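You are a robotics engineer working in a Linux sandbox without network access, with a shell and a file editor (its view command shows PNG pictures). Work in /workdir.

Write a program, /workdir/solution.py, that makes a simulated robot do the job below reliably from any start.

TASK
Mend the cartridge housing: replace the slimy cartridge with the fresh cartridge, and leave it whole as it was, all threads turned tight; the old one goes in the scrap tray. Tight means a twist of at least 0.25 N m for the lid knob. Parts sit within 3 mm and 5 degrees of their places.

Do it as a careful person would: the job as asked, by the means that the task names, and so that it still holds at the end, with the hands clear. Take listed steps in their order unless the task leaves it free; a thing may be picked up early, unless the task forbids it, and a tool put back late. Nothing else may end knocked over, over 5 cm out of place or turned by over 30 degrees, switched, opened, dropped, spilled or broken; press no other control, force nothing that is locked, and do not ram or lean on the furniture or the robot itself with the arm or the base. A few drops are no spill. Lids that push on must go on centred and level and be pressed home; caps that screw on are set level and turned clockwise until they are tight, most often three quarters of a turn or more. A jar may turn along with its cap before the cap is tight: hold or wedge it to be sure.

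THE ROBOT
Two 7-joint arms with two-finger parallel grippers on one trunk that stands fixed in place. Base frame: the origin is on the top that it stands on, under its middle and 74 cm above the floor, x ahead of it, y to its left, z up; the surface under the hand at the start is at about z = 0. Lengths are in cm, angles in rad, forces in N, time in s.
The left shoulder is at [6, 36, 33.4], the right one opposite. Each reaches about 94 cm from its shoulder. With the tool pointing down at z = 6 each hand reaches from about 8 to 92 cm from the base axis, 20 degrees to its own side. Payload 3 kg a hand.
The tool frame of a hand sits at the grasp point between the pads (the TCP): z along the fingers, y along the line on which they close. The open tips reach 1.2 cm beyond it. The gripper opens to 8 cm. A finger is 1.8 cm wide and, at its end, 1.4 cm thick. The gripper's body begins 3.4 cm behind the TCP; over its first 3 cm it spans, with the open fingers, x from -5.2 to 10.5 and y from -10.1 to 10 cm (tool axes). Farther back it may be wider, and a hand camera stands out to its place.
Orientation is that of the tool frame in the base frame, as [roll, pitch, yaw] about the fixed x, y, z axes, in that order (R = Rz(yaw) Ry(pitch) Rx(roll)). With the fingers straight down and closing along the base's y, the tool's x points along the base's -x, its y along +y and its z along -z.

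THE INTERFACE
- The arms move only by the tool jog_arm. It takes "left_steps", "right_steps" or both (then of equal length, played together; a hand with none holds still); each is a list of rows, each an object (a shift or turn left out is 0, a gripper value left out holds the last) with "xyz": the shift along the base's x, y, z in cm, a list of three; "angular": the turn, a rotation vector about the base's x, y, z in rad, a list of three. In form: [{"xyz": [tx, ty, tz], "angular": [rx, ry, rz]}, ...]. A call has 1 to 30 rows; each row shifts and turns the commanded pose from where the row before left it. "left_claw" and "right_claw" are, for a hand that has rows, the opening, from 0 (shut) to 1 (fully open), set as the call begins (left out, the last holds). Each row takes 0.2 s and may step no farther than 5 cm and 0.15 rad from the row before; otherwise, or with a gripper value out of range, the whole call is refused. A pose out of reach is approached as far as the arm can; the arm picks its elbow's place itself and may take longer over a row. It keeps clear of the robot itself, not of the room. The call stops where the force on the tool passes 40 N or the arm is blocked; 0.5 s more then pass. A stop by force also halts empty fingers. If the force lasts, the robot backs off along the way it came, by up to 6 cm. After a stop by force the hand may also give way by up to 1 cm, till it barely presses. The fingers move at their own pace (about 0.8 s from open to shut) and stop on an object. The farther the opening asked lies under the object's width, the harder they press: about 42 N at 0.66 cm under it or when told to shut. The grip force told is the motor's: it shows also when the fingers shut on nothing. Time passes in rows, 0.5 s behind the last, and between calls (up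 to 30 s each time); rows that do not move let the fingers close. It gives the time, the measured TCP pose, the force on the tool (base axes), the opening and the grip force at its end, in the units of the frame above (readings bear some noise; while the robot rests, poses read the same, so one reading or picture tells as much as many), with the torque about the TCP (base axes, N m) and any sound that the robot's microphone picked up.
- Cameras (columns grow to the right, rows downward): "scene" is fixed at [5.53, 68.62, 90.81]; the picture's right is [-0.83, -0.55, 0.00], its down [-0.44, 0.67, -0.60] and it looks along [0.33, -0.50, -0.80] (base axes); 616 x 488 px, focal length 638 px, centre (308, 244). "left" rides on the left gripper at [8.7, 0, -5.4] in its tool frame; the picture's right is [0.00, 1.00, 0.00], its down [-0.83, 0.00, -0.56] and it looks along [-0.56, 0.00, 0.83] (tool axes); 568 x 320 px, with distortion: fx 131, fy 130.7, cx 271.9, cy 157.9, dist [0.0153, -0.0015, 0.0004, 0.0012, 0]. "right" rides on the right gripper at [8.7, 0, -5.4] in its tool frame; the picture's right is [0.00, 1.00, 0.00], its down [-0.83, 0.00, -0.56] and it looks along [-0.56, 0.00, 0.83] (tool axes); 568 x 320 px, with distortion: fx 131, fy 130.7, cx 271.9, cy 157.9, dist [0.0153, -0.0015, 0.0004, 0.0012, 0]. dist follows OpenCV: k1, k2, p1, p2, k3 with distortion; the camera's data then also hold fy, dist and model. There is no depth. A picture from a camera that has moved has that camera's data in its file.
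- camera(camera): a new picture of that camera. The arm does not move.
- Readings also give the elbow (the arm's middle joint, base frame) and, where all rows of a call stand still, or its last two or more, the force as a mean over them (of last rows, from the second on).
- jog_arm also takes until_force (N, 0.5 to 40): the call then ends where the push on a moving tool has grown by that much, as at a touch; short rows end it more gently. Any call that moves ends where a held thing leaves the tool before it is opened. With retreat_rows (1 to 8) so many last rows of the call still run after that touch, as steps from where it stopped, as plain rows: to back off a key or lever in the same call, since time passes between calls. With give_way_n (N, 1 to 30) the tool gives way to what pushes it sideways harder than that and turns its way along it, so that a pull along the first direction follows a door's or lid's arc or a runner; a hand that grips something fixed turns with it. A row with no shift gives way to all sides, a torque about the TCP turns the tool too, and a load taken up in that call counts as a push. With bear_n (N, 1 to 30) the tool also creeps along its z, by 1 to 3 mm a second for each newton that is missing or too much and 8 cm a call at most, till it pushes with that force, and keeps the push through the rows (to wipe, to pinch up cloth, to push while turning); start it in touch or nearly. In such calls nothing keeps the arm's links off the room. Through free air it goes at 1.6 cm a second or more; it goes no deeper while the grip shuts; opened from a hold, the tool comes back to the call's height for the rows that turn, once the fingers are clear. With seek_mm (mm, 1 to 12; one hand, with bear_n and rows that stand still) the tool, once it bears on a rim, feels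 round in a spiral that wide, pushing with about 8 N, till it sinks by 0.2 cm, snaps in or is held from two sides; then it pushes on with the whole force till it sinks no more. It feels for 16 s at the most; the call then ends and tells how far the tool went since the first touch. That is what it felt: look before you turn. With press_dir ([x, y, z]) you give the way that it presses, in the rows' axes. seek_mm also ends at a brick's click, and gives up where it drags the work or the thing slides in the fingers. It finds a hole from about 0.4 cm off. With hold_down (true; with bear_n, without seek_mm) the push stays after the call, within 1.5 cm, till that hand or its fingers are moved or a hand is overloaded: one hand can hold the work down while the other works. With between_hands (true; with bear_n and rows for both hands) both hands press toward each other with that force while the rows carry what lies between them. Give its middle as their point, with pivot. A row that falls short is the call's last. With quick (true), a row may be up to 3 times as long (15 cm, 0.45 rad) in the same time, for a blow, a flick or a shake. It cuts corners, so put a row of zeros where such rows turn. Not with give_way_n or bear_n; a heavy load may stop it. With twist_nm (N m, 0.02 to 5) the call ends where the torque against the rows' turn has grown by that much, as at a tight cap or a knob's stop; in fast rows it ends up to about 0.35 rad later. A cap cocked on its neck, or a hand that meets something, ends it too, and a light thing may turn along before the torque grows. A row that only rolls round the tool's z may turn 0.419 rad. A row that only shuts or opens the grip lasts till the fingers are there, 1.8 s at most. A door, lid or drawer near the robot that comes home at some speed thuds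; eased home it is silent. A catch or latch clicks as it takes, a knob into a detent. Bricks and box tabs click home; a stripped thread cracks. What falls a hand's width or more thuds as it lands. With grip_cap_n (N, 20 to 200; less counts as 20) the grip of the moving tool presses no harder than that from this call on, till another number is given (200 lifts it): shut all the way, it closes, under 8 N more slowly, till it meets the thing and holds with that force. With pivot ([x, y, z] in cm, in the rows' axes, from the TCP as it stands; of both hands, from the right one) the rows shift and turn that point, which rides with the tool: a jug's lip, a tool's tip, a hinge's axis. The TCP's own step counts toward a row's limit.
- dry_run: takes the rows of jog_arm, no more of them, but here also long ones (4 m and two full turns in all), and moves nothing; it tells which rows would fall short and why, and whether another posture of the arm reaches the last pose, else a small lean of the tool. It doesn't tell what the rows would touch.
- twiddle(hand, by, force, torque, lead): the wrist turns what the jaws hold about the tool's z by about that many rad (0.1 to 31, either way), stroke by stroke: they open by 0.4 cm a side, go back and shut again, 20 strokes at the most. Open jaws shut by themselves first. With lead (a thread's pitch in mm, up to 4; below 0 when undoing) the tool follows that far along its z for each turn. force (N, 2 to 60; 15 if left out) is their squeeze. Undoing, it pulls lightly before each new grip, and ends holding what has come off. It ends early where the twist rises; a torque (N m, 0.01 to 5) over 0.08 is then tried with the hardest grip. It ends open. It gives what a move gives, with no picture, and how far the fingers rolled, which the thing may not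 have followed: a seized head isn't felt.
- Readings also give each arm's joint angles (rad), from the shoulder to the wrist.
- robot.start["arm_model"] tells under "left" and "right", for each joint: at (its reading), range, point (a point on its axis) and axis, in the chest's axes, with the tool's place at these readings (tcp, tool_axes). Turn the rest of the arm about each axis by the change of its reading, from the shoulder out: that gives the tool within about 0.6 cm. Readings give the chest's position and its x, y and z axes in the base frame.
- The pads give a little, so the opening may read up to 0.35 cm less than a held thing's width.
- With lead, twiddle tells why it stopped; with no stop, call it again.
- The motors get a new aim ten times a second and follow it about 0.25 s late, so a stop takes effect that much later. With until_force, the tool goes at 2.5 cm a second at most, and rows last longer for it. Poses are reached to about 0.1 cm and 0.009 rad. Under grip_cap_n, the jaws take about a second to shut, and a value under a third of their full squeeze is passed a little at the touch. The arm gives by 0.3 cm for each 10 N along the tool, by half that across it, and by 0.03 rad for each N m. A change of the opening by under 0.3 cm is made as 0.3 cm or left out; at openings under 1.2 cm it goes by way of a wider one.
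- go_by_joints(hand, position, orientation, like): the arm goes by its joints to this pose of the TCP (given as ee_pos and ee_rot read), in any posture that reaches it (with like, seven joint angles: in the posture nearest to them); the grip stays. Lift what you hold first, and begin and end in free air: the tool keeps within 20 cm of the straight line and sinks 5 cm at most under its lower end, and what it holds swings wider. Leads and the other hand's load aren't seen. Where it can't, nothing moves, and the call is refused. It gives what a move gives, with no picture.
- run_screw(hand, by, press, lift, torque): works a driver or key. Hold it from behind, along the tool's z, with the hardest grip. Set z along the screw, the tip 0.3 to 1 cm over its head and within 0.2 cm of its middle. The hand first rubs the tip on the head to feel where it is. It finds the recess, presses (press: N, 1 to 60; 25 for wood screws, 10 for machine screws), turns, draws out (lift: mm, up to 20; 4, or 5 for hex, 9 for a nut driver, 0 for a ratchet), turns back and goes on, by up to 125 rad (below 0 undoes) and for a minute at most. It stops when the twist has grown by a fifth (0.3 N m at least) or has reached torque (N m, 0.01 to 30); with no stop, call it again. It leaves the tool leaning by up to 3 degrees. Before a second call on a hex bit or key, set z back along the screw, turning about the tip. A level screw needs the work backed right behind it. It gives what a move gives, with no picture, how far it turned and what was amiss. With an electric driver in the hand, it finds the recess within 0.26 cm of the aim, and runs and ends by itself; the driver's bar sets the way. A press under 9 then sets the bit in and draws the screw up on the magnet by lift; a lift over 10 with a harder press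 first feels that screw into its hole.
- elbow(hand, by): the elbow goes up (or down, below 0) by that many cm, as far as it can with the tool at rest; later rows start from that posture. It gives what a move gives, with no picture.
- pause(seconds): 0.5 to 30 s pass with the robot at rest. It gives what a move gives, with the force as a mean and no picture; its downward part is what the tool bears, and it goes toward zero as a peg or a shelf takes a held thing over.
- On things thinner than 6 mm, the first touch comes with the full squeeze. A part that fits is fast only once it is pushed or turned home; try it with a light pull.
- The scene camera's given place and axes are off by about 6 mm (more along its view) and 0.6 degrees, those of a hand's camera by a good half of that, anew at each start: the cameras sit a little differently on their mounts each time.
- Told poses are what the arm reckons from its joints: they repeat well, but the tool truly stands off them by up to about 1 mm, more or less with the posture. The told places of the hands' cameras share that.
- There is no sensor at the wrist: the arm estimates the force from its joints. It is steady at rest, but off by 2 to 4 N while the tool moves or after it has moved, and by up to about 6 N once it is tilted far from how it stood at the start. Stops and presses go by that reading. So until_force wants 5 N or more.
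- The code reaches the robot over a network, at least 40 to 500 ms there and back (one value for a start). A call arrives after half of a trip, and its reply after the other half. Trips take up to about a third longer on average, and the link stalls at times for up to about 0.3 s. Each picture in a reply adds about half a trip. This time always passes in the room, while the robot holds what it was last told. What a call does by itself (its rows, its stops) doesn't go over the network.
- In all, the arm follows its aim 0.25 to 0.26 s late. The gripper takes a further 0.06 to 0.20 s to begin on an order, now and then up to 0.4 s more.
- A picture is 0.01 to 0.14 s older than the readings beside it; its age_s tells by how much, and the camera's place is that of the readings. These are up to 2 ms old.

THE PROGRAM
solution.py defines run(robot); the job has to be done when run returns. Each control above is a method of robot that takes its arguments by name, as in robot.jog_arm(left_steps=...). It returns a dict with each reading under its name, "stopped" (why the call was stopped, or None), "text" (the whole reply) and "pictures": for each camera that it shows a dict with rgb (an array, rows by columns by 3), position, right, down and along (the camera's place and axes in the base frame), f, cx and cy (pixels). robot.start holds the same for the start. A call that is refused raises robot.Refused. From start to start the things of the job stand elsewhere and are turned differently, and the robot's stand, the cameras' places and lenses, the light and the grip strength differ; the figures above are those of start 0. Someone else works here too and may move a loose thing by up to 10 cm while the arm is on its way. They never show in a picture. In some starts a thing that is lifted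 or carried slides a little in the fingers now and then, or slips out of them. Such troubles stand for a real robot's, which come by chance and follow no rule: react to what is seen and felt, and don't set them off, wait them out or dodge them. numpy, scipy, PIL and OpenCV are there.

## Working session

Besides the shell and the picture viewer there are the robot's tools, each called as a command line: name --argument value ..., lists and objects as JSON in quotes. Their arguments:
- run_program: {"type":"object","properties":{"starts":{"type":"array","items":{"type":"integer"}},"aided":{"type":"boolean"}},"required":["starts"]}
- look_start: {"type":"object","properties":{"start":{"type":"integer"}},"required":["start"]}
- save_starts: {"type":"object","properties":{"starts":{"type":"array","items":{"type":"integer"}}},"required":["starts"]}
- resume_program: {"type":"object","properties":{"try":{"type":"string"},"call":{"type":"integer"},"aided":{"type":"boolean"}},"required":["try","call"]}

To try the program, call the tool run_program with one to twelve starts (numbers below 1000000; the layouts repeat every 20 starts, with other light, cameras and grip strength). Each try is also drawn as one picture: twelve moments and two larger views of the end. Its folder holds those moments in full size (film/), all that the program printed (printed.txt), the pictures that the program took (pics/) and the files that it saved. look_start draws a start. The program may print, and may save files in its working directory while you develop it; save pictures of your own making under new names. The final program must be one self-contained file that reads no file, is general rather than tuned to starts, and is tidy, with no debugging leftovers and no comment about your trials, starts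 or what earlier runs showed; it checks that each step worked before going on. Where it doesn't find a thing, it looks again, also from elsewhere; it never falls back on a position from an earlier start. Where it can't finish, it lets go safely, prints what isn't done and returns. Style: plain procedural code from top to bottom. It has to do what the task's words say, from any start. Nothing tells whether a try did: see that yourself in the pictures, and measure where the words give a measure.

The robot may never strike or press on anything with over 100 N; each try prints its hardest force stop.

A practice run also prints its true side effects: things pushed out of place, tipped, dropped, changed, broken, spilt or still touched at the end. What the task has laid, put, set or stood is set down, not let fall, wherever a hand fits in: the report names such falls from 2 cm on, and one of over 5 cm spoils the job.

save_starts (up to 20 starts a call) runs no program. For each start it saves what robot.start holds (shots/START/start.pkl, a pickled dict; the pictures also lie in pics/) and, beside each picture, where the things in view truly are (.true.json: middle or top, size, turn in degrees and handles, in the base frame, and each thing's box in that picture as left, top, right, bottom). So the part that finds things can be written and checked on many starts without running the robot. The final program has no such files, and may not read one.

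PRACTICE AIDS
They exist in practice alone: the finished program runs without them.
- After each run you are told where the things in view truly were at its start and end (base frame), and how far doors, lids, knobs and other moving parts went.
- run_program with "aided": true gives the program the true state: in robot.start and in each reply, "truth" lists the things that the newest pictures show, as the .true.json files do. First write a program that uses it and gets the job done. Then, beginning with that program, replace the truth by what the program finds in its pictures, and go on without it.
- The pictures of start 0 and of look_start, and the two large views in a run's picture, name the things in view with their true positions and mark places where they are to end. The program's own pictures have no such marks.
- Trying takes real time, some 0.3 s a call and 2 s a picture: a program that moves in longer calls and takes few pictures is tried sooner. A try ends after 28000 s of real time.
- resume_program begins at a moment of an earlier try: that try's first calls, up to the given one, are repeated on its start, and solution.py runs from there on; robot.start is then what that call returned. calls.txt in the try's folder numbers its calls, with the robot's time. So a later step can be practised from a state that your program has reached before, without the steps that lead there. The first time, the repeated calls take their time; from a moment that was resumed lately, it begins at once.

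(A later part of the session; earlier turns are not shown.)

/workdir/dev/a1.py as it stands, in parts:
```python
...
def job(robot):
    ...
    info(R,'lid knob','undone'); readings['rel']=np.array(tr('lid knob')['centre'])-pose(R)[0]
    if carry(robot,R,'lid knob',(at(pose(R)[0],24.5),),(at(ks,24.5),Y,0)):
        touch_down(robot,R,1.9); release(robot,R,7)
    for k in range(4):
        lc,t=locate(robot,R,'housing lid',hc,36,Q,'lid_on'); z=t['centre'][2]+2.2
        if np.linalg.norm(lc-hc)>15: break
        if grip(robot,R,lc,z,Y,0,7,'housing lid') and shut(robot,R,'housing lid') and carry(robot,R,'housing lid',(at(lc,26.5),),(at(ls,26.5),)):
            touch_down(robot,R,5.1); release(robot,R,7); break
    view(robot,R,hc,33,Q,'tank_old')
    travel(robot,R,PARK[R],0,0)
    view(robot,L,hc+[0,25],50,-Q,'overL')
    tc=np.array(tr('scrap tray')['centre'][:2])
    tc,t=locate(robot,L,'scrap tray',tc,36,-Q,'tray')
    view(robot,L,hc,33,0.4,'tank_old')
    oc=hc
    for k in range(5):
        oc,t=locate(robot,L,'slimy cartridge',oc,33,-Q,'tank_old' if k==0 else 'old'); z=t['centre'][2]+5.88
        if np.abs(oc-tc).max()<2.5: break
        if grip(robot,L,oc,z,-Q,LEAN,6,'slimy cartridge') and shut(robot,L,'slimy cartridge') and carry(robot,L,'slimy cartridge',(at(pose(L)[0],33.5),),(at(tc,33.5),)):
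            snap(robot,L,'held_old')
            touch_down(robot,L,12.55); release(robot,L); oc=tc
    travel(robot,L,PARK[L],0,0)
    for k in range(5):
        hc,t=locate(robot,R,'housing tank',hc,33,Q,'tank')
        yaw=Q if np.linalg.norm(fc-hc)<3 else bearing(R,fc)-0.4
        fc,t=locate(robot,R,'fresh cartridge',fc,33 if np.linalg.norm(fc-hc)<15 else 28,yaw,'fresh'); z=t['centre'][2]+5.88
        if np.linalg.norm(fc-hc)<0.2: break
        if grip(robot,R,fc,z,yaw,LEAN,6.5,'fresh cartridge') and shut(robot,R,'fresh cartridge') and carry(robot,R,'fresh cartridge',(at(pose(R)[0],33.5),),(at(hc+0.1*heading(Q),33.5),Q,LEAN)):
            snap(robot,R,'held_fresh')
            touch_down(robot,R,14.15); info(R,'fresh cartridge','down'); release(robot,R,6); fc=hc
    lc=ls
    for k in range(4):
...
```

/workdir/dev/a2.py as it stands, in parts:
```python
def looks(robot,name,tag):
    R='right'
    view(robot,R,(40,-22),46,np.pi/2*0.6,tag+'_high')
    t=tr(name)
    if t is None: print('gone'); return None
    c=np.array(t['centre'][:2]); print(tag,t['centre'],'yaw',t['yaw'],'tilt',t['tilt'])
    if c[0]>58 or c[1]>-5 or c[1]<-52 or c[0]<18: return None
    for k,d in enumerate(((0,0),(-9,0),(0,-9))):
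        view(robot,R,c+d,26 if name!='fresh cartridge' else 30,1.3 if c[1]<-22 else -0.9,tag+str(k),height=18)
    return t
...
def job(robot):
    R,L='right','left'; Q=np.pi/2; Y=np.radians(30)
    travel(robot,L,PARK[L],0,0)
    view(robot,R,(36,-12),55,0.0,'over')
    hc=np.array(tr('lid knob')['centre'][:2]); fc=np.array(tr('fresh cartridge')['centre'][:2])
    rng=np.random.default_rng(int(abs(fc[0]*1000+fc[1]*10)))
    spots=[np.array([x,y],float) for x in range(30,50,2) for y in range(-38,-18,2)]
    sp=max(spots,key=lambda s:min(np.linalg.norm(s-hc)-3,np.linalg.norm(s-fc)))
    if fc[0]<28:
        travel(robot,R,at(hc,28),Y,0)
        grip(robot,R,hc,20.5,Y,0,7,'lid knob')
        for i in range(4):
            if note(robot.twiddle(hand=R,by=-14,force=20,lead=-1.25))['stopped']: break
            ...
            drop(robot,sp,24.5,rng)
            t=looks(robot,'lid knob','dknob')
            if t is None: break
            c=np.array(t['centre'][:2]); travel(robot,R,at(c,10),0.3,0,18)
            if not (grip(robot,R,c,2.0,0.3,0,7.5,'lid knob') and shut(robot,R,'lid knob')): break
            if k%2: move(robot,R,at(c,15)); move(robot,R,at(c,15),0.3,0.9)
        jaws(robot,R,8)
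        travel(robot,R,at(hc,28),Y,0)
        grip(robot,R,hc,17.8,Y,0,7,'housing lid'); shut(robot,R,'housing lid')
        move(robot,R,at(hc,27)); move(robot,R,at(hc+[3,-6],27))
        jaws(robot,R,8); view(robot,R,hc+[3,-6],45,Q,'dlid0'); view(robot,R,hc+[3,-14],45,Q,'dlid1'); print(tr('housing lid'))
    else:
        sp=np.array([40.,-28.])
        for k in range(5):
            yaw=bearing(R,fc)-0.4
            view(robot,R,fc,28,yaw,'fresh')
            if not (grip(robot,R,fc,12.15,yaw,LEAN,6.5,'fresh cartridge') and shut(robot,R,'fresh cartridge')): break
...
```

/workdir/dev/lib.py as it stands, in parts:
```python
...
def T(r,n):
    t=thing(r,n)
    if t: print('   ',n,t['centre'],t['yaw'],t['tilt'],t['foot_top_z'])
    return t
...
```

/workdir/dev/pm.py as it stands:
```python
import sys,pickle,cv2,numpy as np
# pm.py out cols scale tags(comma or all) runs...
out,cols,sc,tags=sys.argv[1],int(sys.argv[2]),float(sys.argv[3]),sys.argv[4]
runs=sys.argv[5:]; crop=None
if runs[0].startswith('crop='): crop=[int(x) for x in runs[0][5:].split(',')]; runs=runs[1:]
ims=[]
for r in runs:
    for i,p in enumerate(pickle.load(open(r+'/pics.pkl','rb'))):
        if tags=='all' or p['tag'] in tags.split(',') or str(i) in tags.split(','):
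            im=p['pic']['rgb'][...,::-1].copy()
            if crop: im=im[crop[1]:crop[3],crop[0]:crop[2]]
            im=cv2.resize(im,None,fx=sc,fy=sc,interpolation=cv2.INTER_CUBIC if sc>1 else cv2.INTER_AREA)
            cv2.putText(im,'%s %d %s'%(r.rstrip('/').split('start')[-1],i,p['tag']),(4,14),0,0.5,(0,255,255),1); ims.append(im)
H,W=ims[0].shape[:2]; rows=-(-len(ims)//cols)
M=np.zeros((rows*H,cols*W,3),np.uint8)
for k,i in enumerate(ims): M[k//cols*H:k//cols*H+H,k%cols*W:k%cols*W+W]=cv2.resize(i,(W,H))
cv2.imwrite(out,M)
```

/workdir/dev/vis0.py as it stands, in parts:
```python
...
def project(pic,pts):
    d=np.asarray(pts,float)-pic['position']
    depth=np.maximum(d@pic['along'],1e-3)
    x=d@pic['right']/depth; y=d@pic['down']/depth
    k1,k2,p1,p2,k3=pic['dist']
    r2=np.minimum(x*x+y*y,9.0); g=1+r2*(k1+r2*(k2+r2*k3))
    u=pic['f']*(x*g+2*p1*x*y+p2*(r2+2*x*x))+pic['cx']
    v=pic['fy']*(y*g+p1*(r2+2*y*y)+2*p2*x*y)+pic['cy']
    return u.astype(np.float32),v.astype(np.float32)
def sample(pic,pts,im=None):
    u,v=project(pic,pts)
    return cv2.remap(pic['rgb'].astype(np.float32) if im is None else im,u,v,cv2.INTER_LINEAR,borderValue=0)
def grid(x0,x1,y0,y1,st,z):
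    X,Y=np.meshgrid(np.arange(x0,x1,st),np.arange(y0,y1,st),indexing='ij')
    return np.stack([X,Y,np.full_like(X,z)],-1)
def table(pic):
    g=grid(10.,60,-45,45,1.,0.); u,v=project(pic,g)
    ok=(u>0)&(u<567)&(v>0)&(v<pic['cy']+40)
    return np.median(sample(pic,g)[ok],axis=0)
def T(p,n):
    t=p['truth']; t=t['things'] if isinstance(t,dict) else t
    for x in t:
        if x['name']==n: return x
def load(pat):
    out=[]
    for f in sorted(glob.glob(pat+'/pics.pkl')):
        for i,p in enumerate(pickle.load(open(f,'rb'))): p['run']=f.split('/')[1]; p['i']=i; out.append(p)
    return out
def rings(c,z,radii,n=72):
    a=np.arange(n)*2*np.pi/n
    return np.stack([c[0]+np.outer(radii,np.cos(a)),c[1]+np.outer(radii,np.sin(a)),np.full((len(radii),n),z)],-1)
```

```bash
cd /workdir; python3 dev/pm.py pics/m.png 6 1.5 dknob0,dknob1,dknob2 crop=172,80,382,230 runs/018_start11 runs/018_start16 runs/018_start24;  python3 dev/pm.py pics/m2.png 3 1.1 dlid0,dknob_high runs/018_start8 runs/018_start15 runs/018_start18; python3 dev/pm.py pics/m3.png 3 1.1 dlid0,dlid1,fresh,knob_table runs/018_start16 runs/017_start3 runs/017_start10; python3 -c "
import cv2,numpy as np
cv2.imwrite('pics/m2.png',np.vstack([cv2.imread('pics/m2.png'),cv2.imread('pics/m3.png')]))"
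```

```text
(no output)
```

View /workdir/pics/m.png

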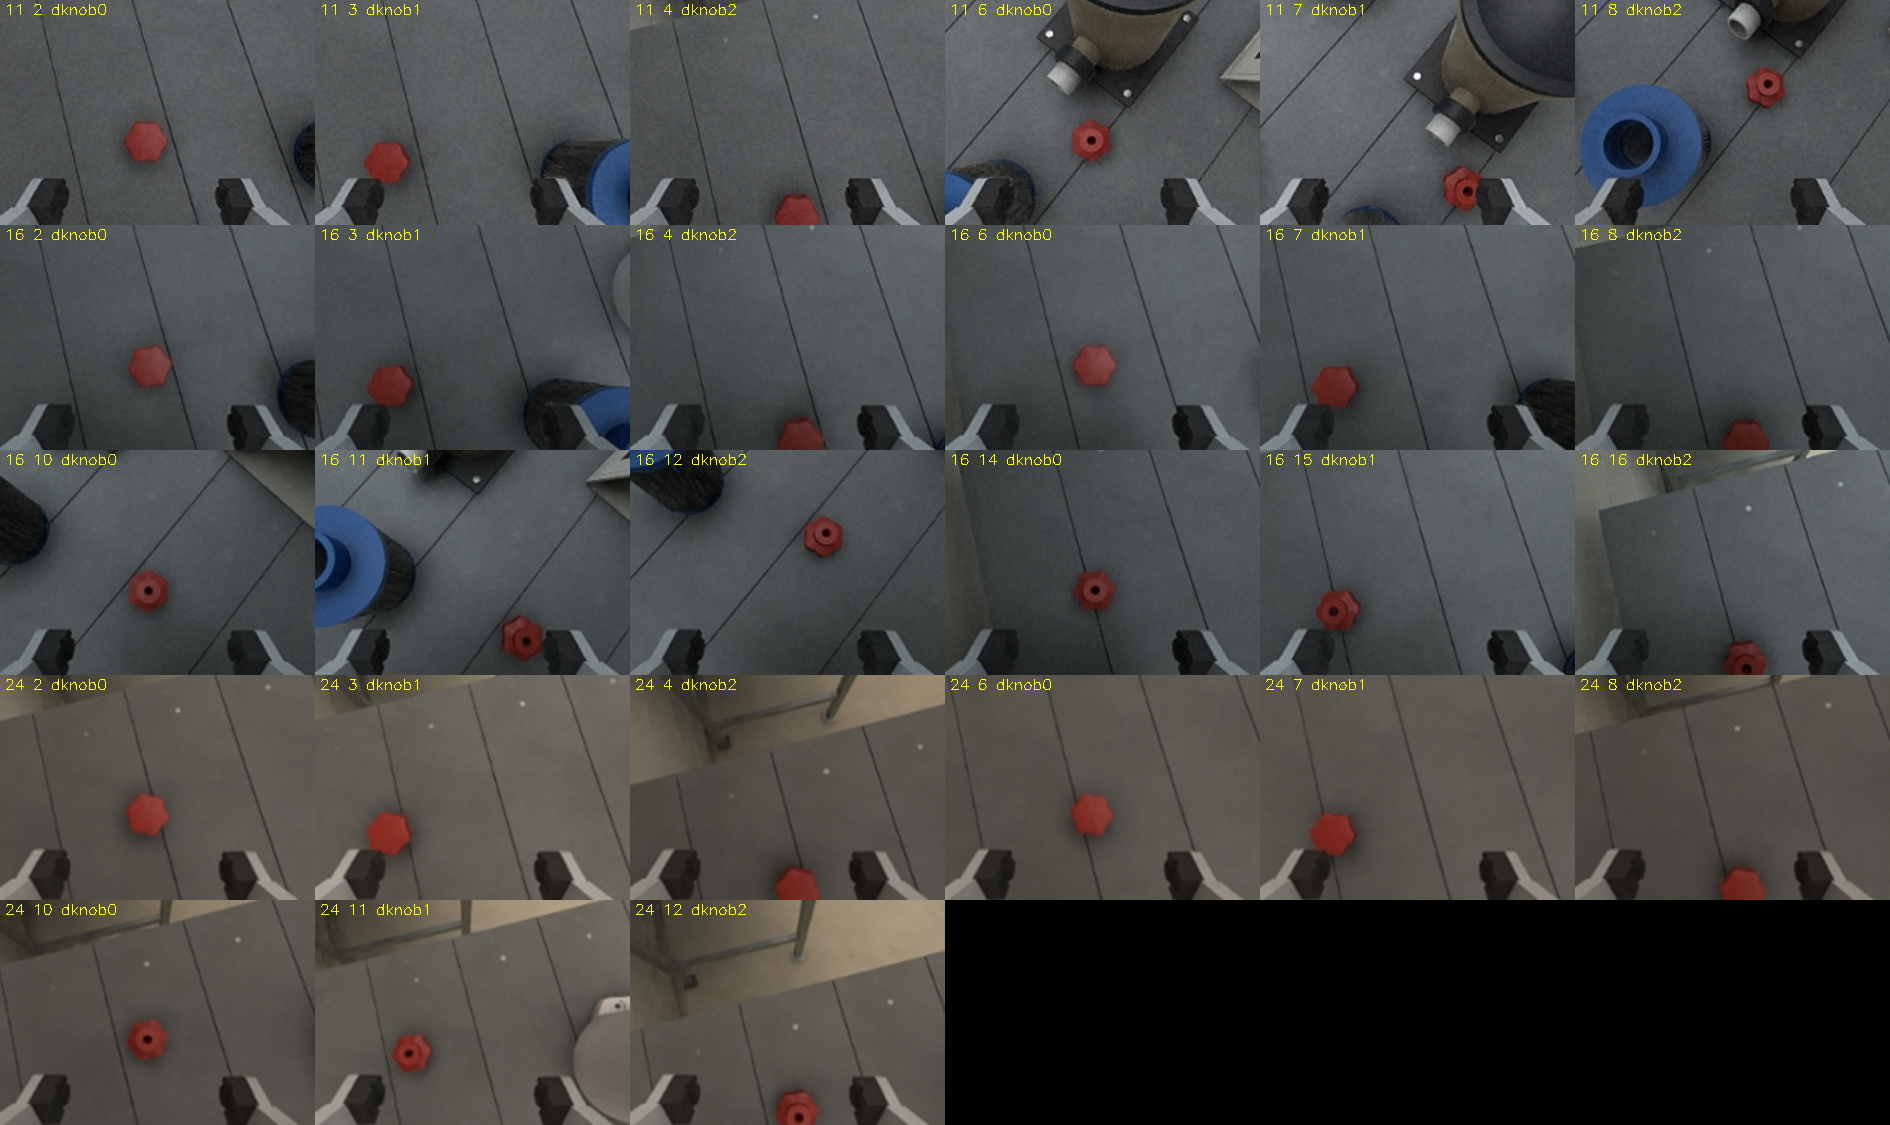

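View /workdir/pics/m2.png

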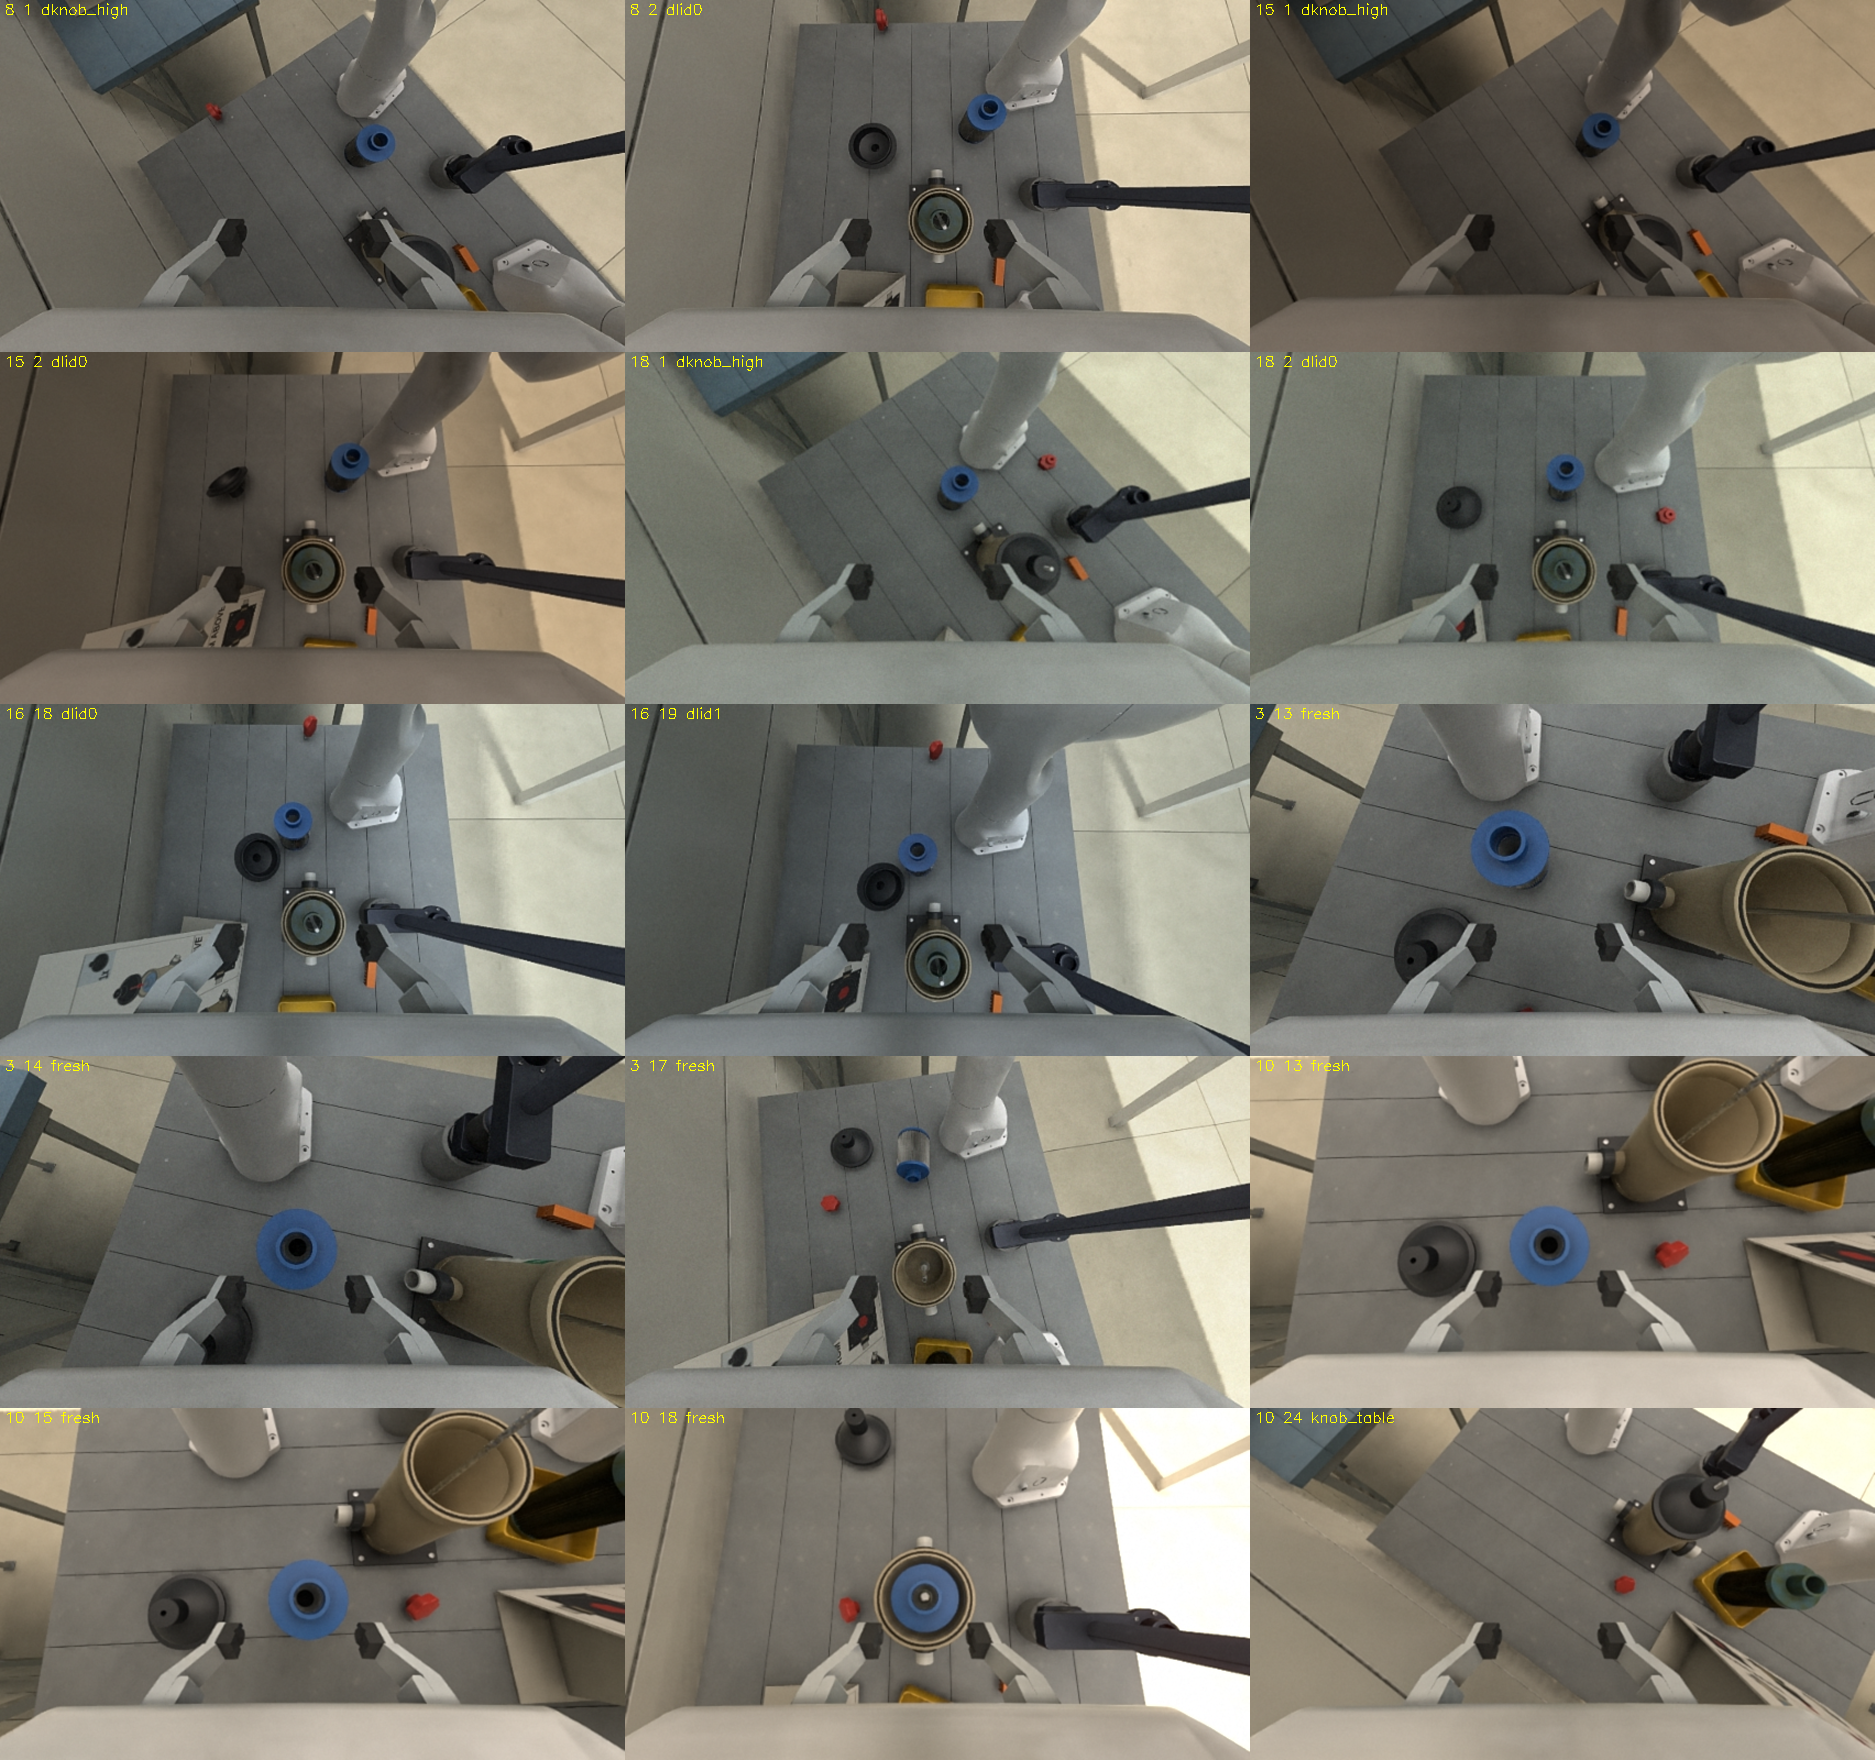

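```bash
cd /workdir; cat > /tmp/t2.py <<'EOF'
import sys; sys.path.insert(0,'dev')
from vis0 import *
for r in ('017_start0','017_start3'):
    for p in load('runs/'+r):
        t=T(p,'fresh cartridge')
        if p['i']<16: print(r,p['i'],p['tag'],p['hand'],t and t['centre'])
from scipy.optimize import minimize
def prof(pic,c,z,radii):
    s=sample(pic,rings(c,z,radii)); return s
def fit(pic,c,z,r0,r1):
    radii=np.arange(r0,r1,0.07); w=table(pic)
    def f(c):
        s=np.tanh(np.diff(prof(pic,c,z,radii)/w,axis=0)/0.1)
        return -(s.mean(1)**2).sum()
    return minimize(f,c,method='Nelder-Mead',options=dict(initial_simplex=np.array(c)+[[0,0],[.3,0],[0,.3]],xatol=.005)).x
import matplotlib; matplotlib.use('Agg'); import matplotlib.pyplot as plt
P=load('runs/01[67]_*')
fig,ax=plt.subplots(3,3,figsize=(18,12)); ax=ax.ravel()
for k,(tag,name,z,r0,r1,on) in enumerate((('tank','housing tank',13.5,5.8,7.6,1),('tank_old','housing tank',13.5,5.8,7.6,1),('lid_on','housing lid',14.5,5.8,7.6,1),('lid','housing lid',1.8,5.8,7.6,0),('fresh','fresh cartridge',10.5,4.2,5.4,0),('fresh','fresh cartridge',12.5,4.2,5.4,1),('tank_old','slimy cartridge',12.5,4.2,5.4,1),('old','slimy cartridge',10.9,4.2,5.4,0),('knob_table','lid knob',2.8,1.7,3,0))):
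    for p in P:
        t=T(p,name)
        if p['tag']!=tag or not t or np.linalg.norm(np.array(t['centre'][:2])-p['pic']['position'][:2])>1.5: continue
        if name in('housing lid','fresh cartridge') and (t['foot_top_z'][0]>1)!=on: continue
        c=fit(p['pic'],t['centre'][:2],z,r0,r1); R=np.arange(0,8.5,0.05)
        s=np.median(prof(p['pic'],c,z,R),1)/table(p['pic'])
        ax[k].plot(R,s.mean(1),'k',lw=.5); ax[k].plot(R,(s[:,0]-s[:,2])/s.sum(1)*3,'r',lw=.5)
    ax[k].set_title('%s %s z%s'%(tag,name,z)); ax[k].set_xticks(np.arange(0,8.5,.5)); ax[k].grid(); ax[k].set_ylim(-1,1.6)
plt.tight_layout(); plt.savefig('pics/m.png',dpi=100)
EOF
python3 /tmp/t2.py
```

```text
017_start0 0 over right [24.7, -15.4, 6.3]
017_start0 1 knob right [24.7, -15.4, 6.3]
017_start0 2 knob right [24.7, -15.4, 6.3]
017_start0 3 knob right [24.7, -15.4, 6.3]
017_start0 4 lid_on right [24.7, -15.4, 6.3]
017_start0 5 tank_old right [24.7, -15.4, 6.3]
017_start0 6 overL left [24.7, -15.4, 6.3]
017_start0 7 tray left [24.7, -15.4, 6.3]
017_start0 8 tank_old left [24.7, -15.4, 6.3]
017_start0 9 tank_old left [24.7, -15.4, 6.3]
017_start0 10 held_old left [24.7, -15.4, 6.3]
017_start0 11 old left [24.7, -15.4, 6.3]
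017_start0 12 tank right [24.7, -15.4, 6.3]
017_start0 13 fresh right [15.3, -13.0, 6.3]
017_start0 14 fresh right [15.3, -13.0, 6.3]
017_start0 15 tank right [14.5, -13.1, 6.3]
017_start3 0 over right [28.9, -19.4, 6.3]
017_start3 1 knob right [28.9, -19.4, 6.3]
017_start3 2 knob right [28.9, -19.4, 6.3]
017_start3 3 knob right [28.9, -19.4, 6.3]
017_start3 4 lid_on right [28.9, -19.4, 6.3]
017_start3 5 tank_old right [28.9, -19.4, 6.3]
017_start3 6 overL left [28.9, -19.4, 6.3]
017_start3 7 tray left [28.9, -19.4, 6.3]
017_start3 8 tank_old left [28.9, -19.4, 6.3]
017_start3 9 tank_old left [28.9, -19.4, 6.3]
017_start3 10 held_old left [28.9, -19.4, 6.3]
017_start3 11 old left [28.9, -19.4, 6.3]
017_start3 12 tank right [28.9, -19.4, 6.3]
017_start3 13 fresh right [24.2, -25.1, 6.3]
017_start3 14 fresh right [24.2, -25.1, 6.3]
017_start3 15 held_fresh right [24.9, 0.5, 27.5]Traceback (most recent call last):
  File "/tmp/t2.py", line 16, in <module>
    import matplotlib; matplotlib.use('Agg'); import matplotlib.pyplot as plt
    ^^^^^^^^^^^^^^^^^
ModuleNotFoundError: No module named 'matplotlib'
```

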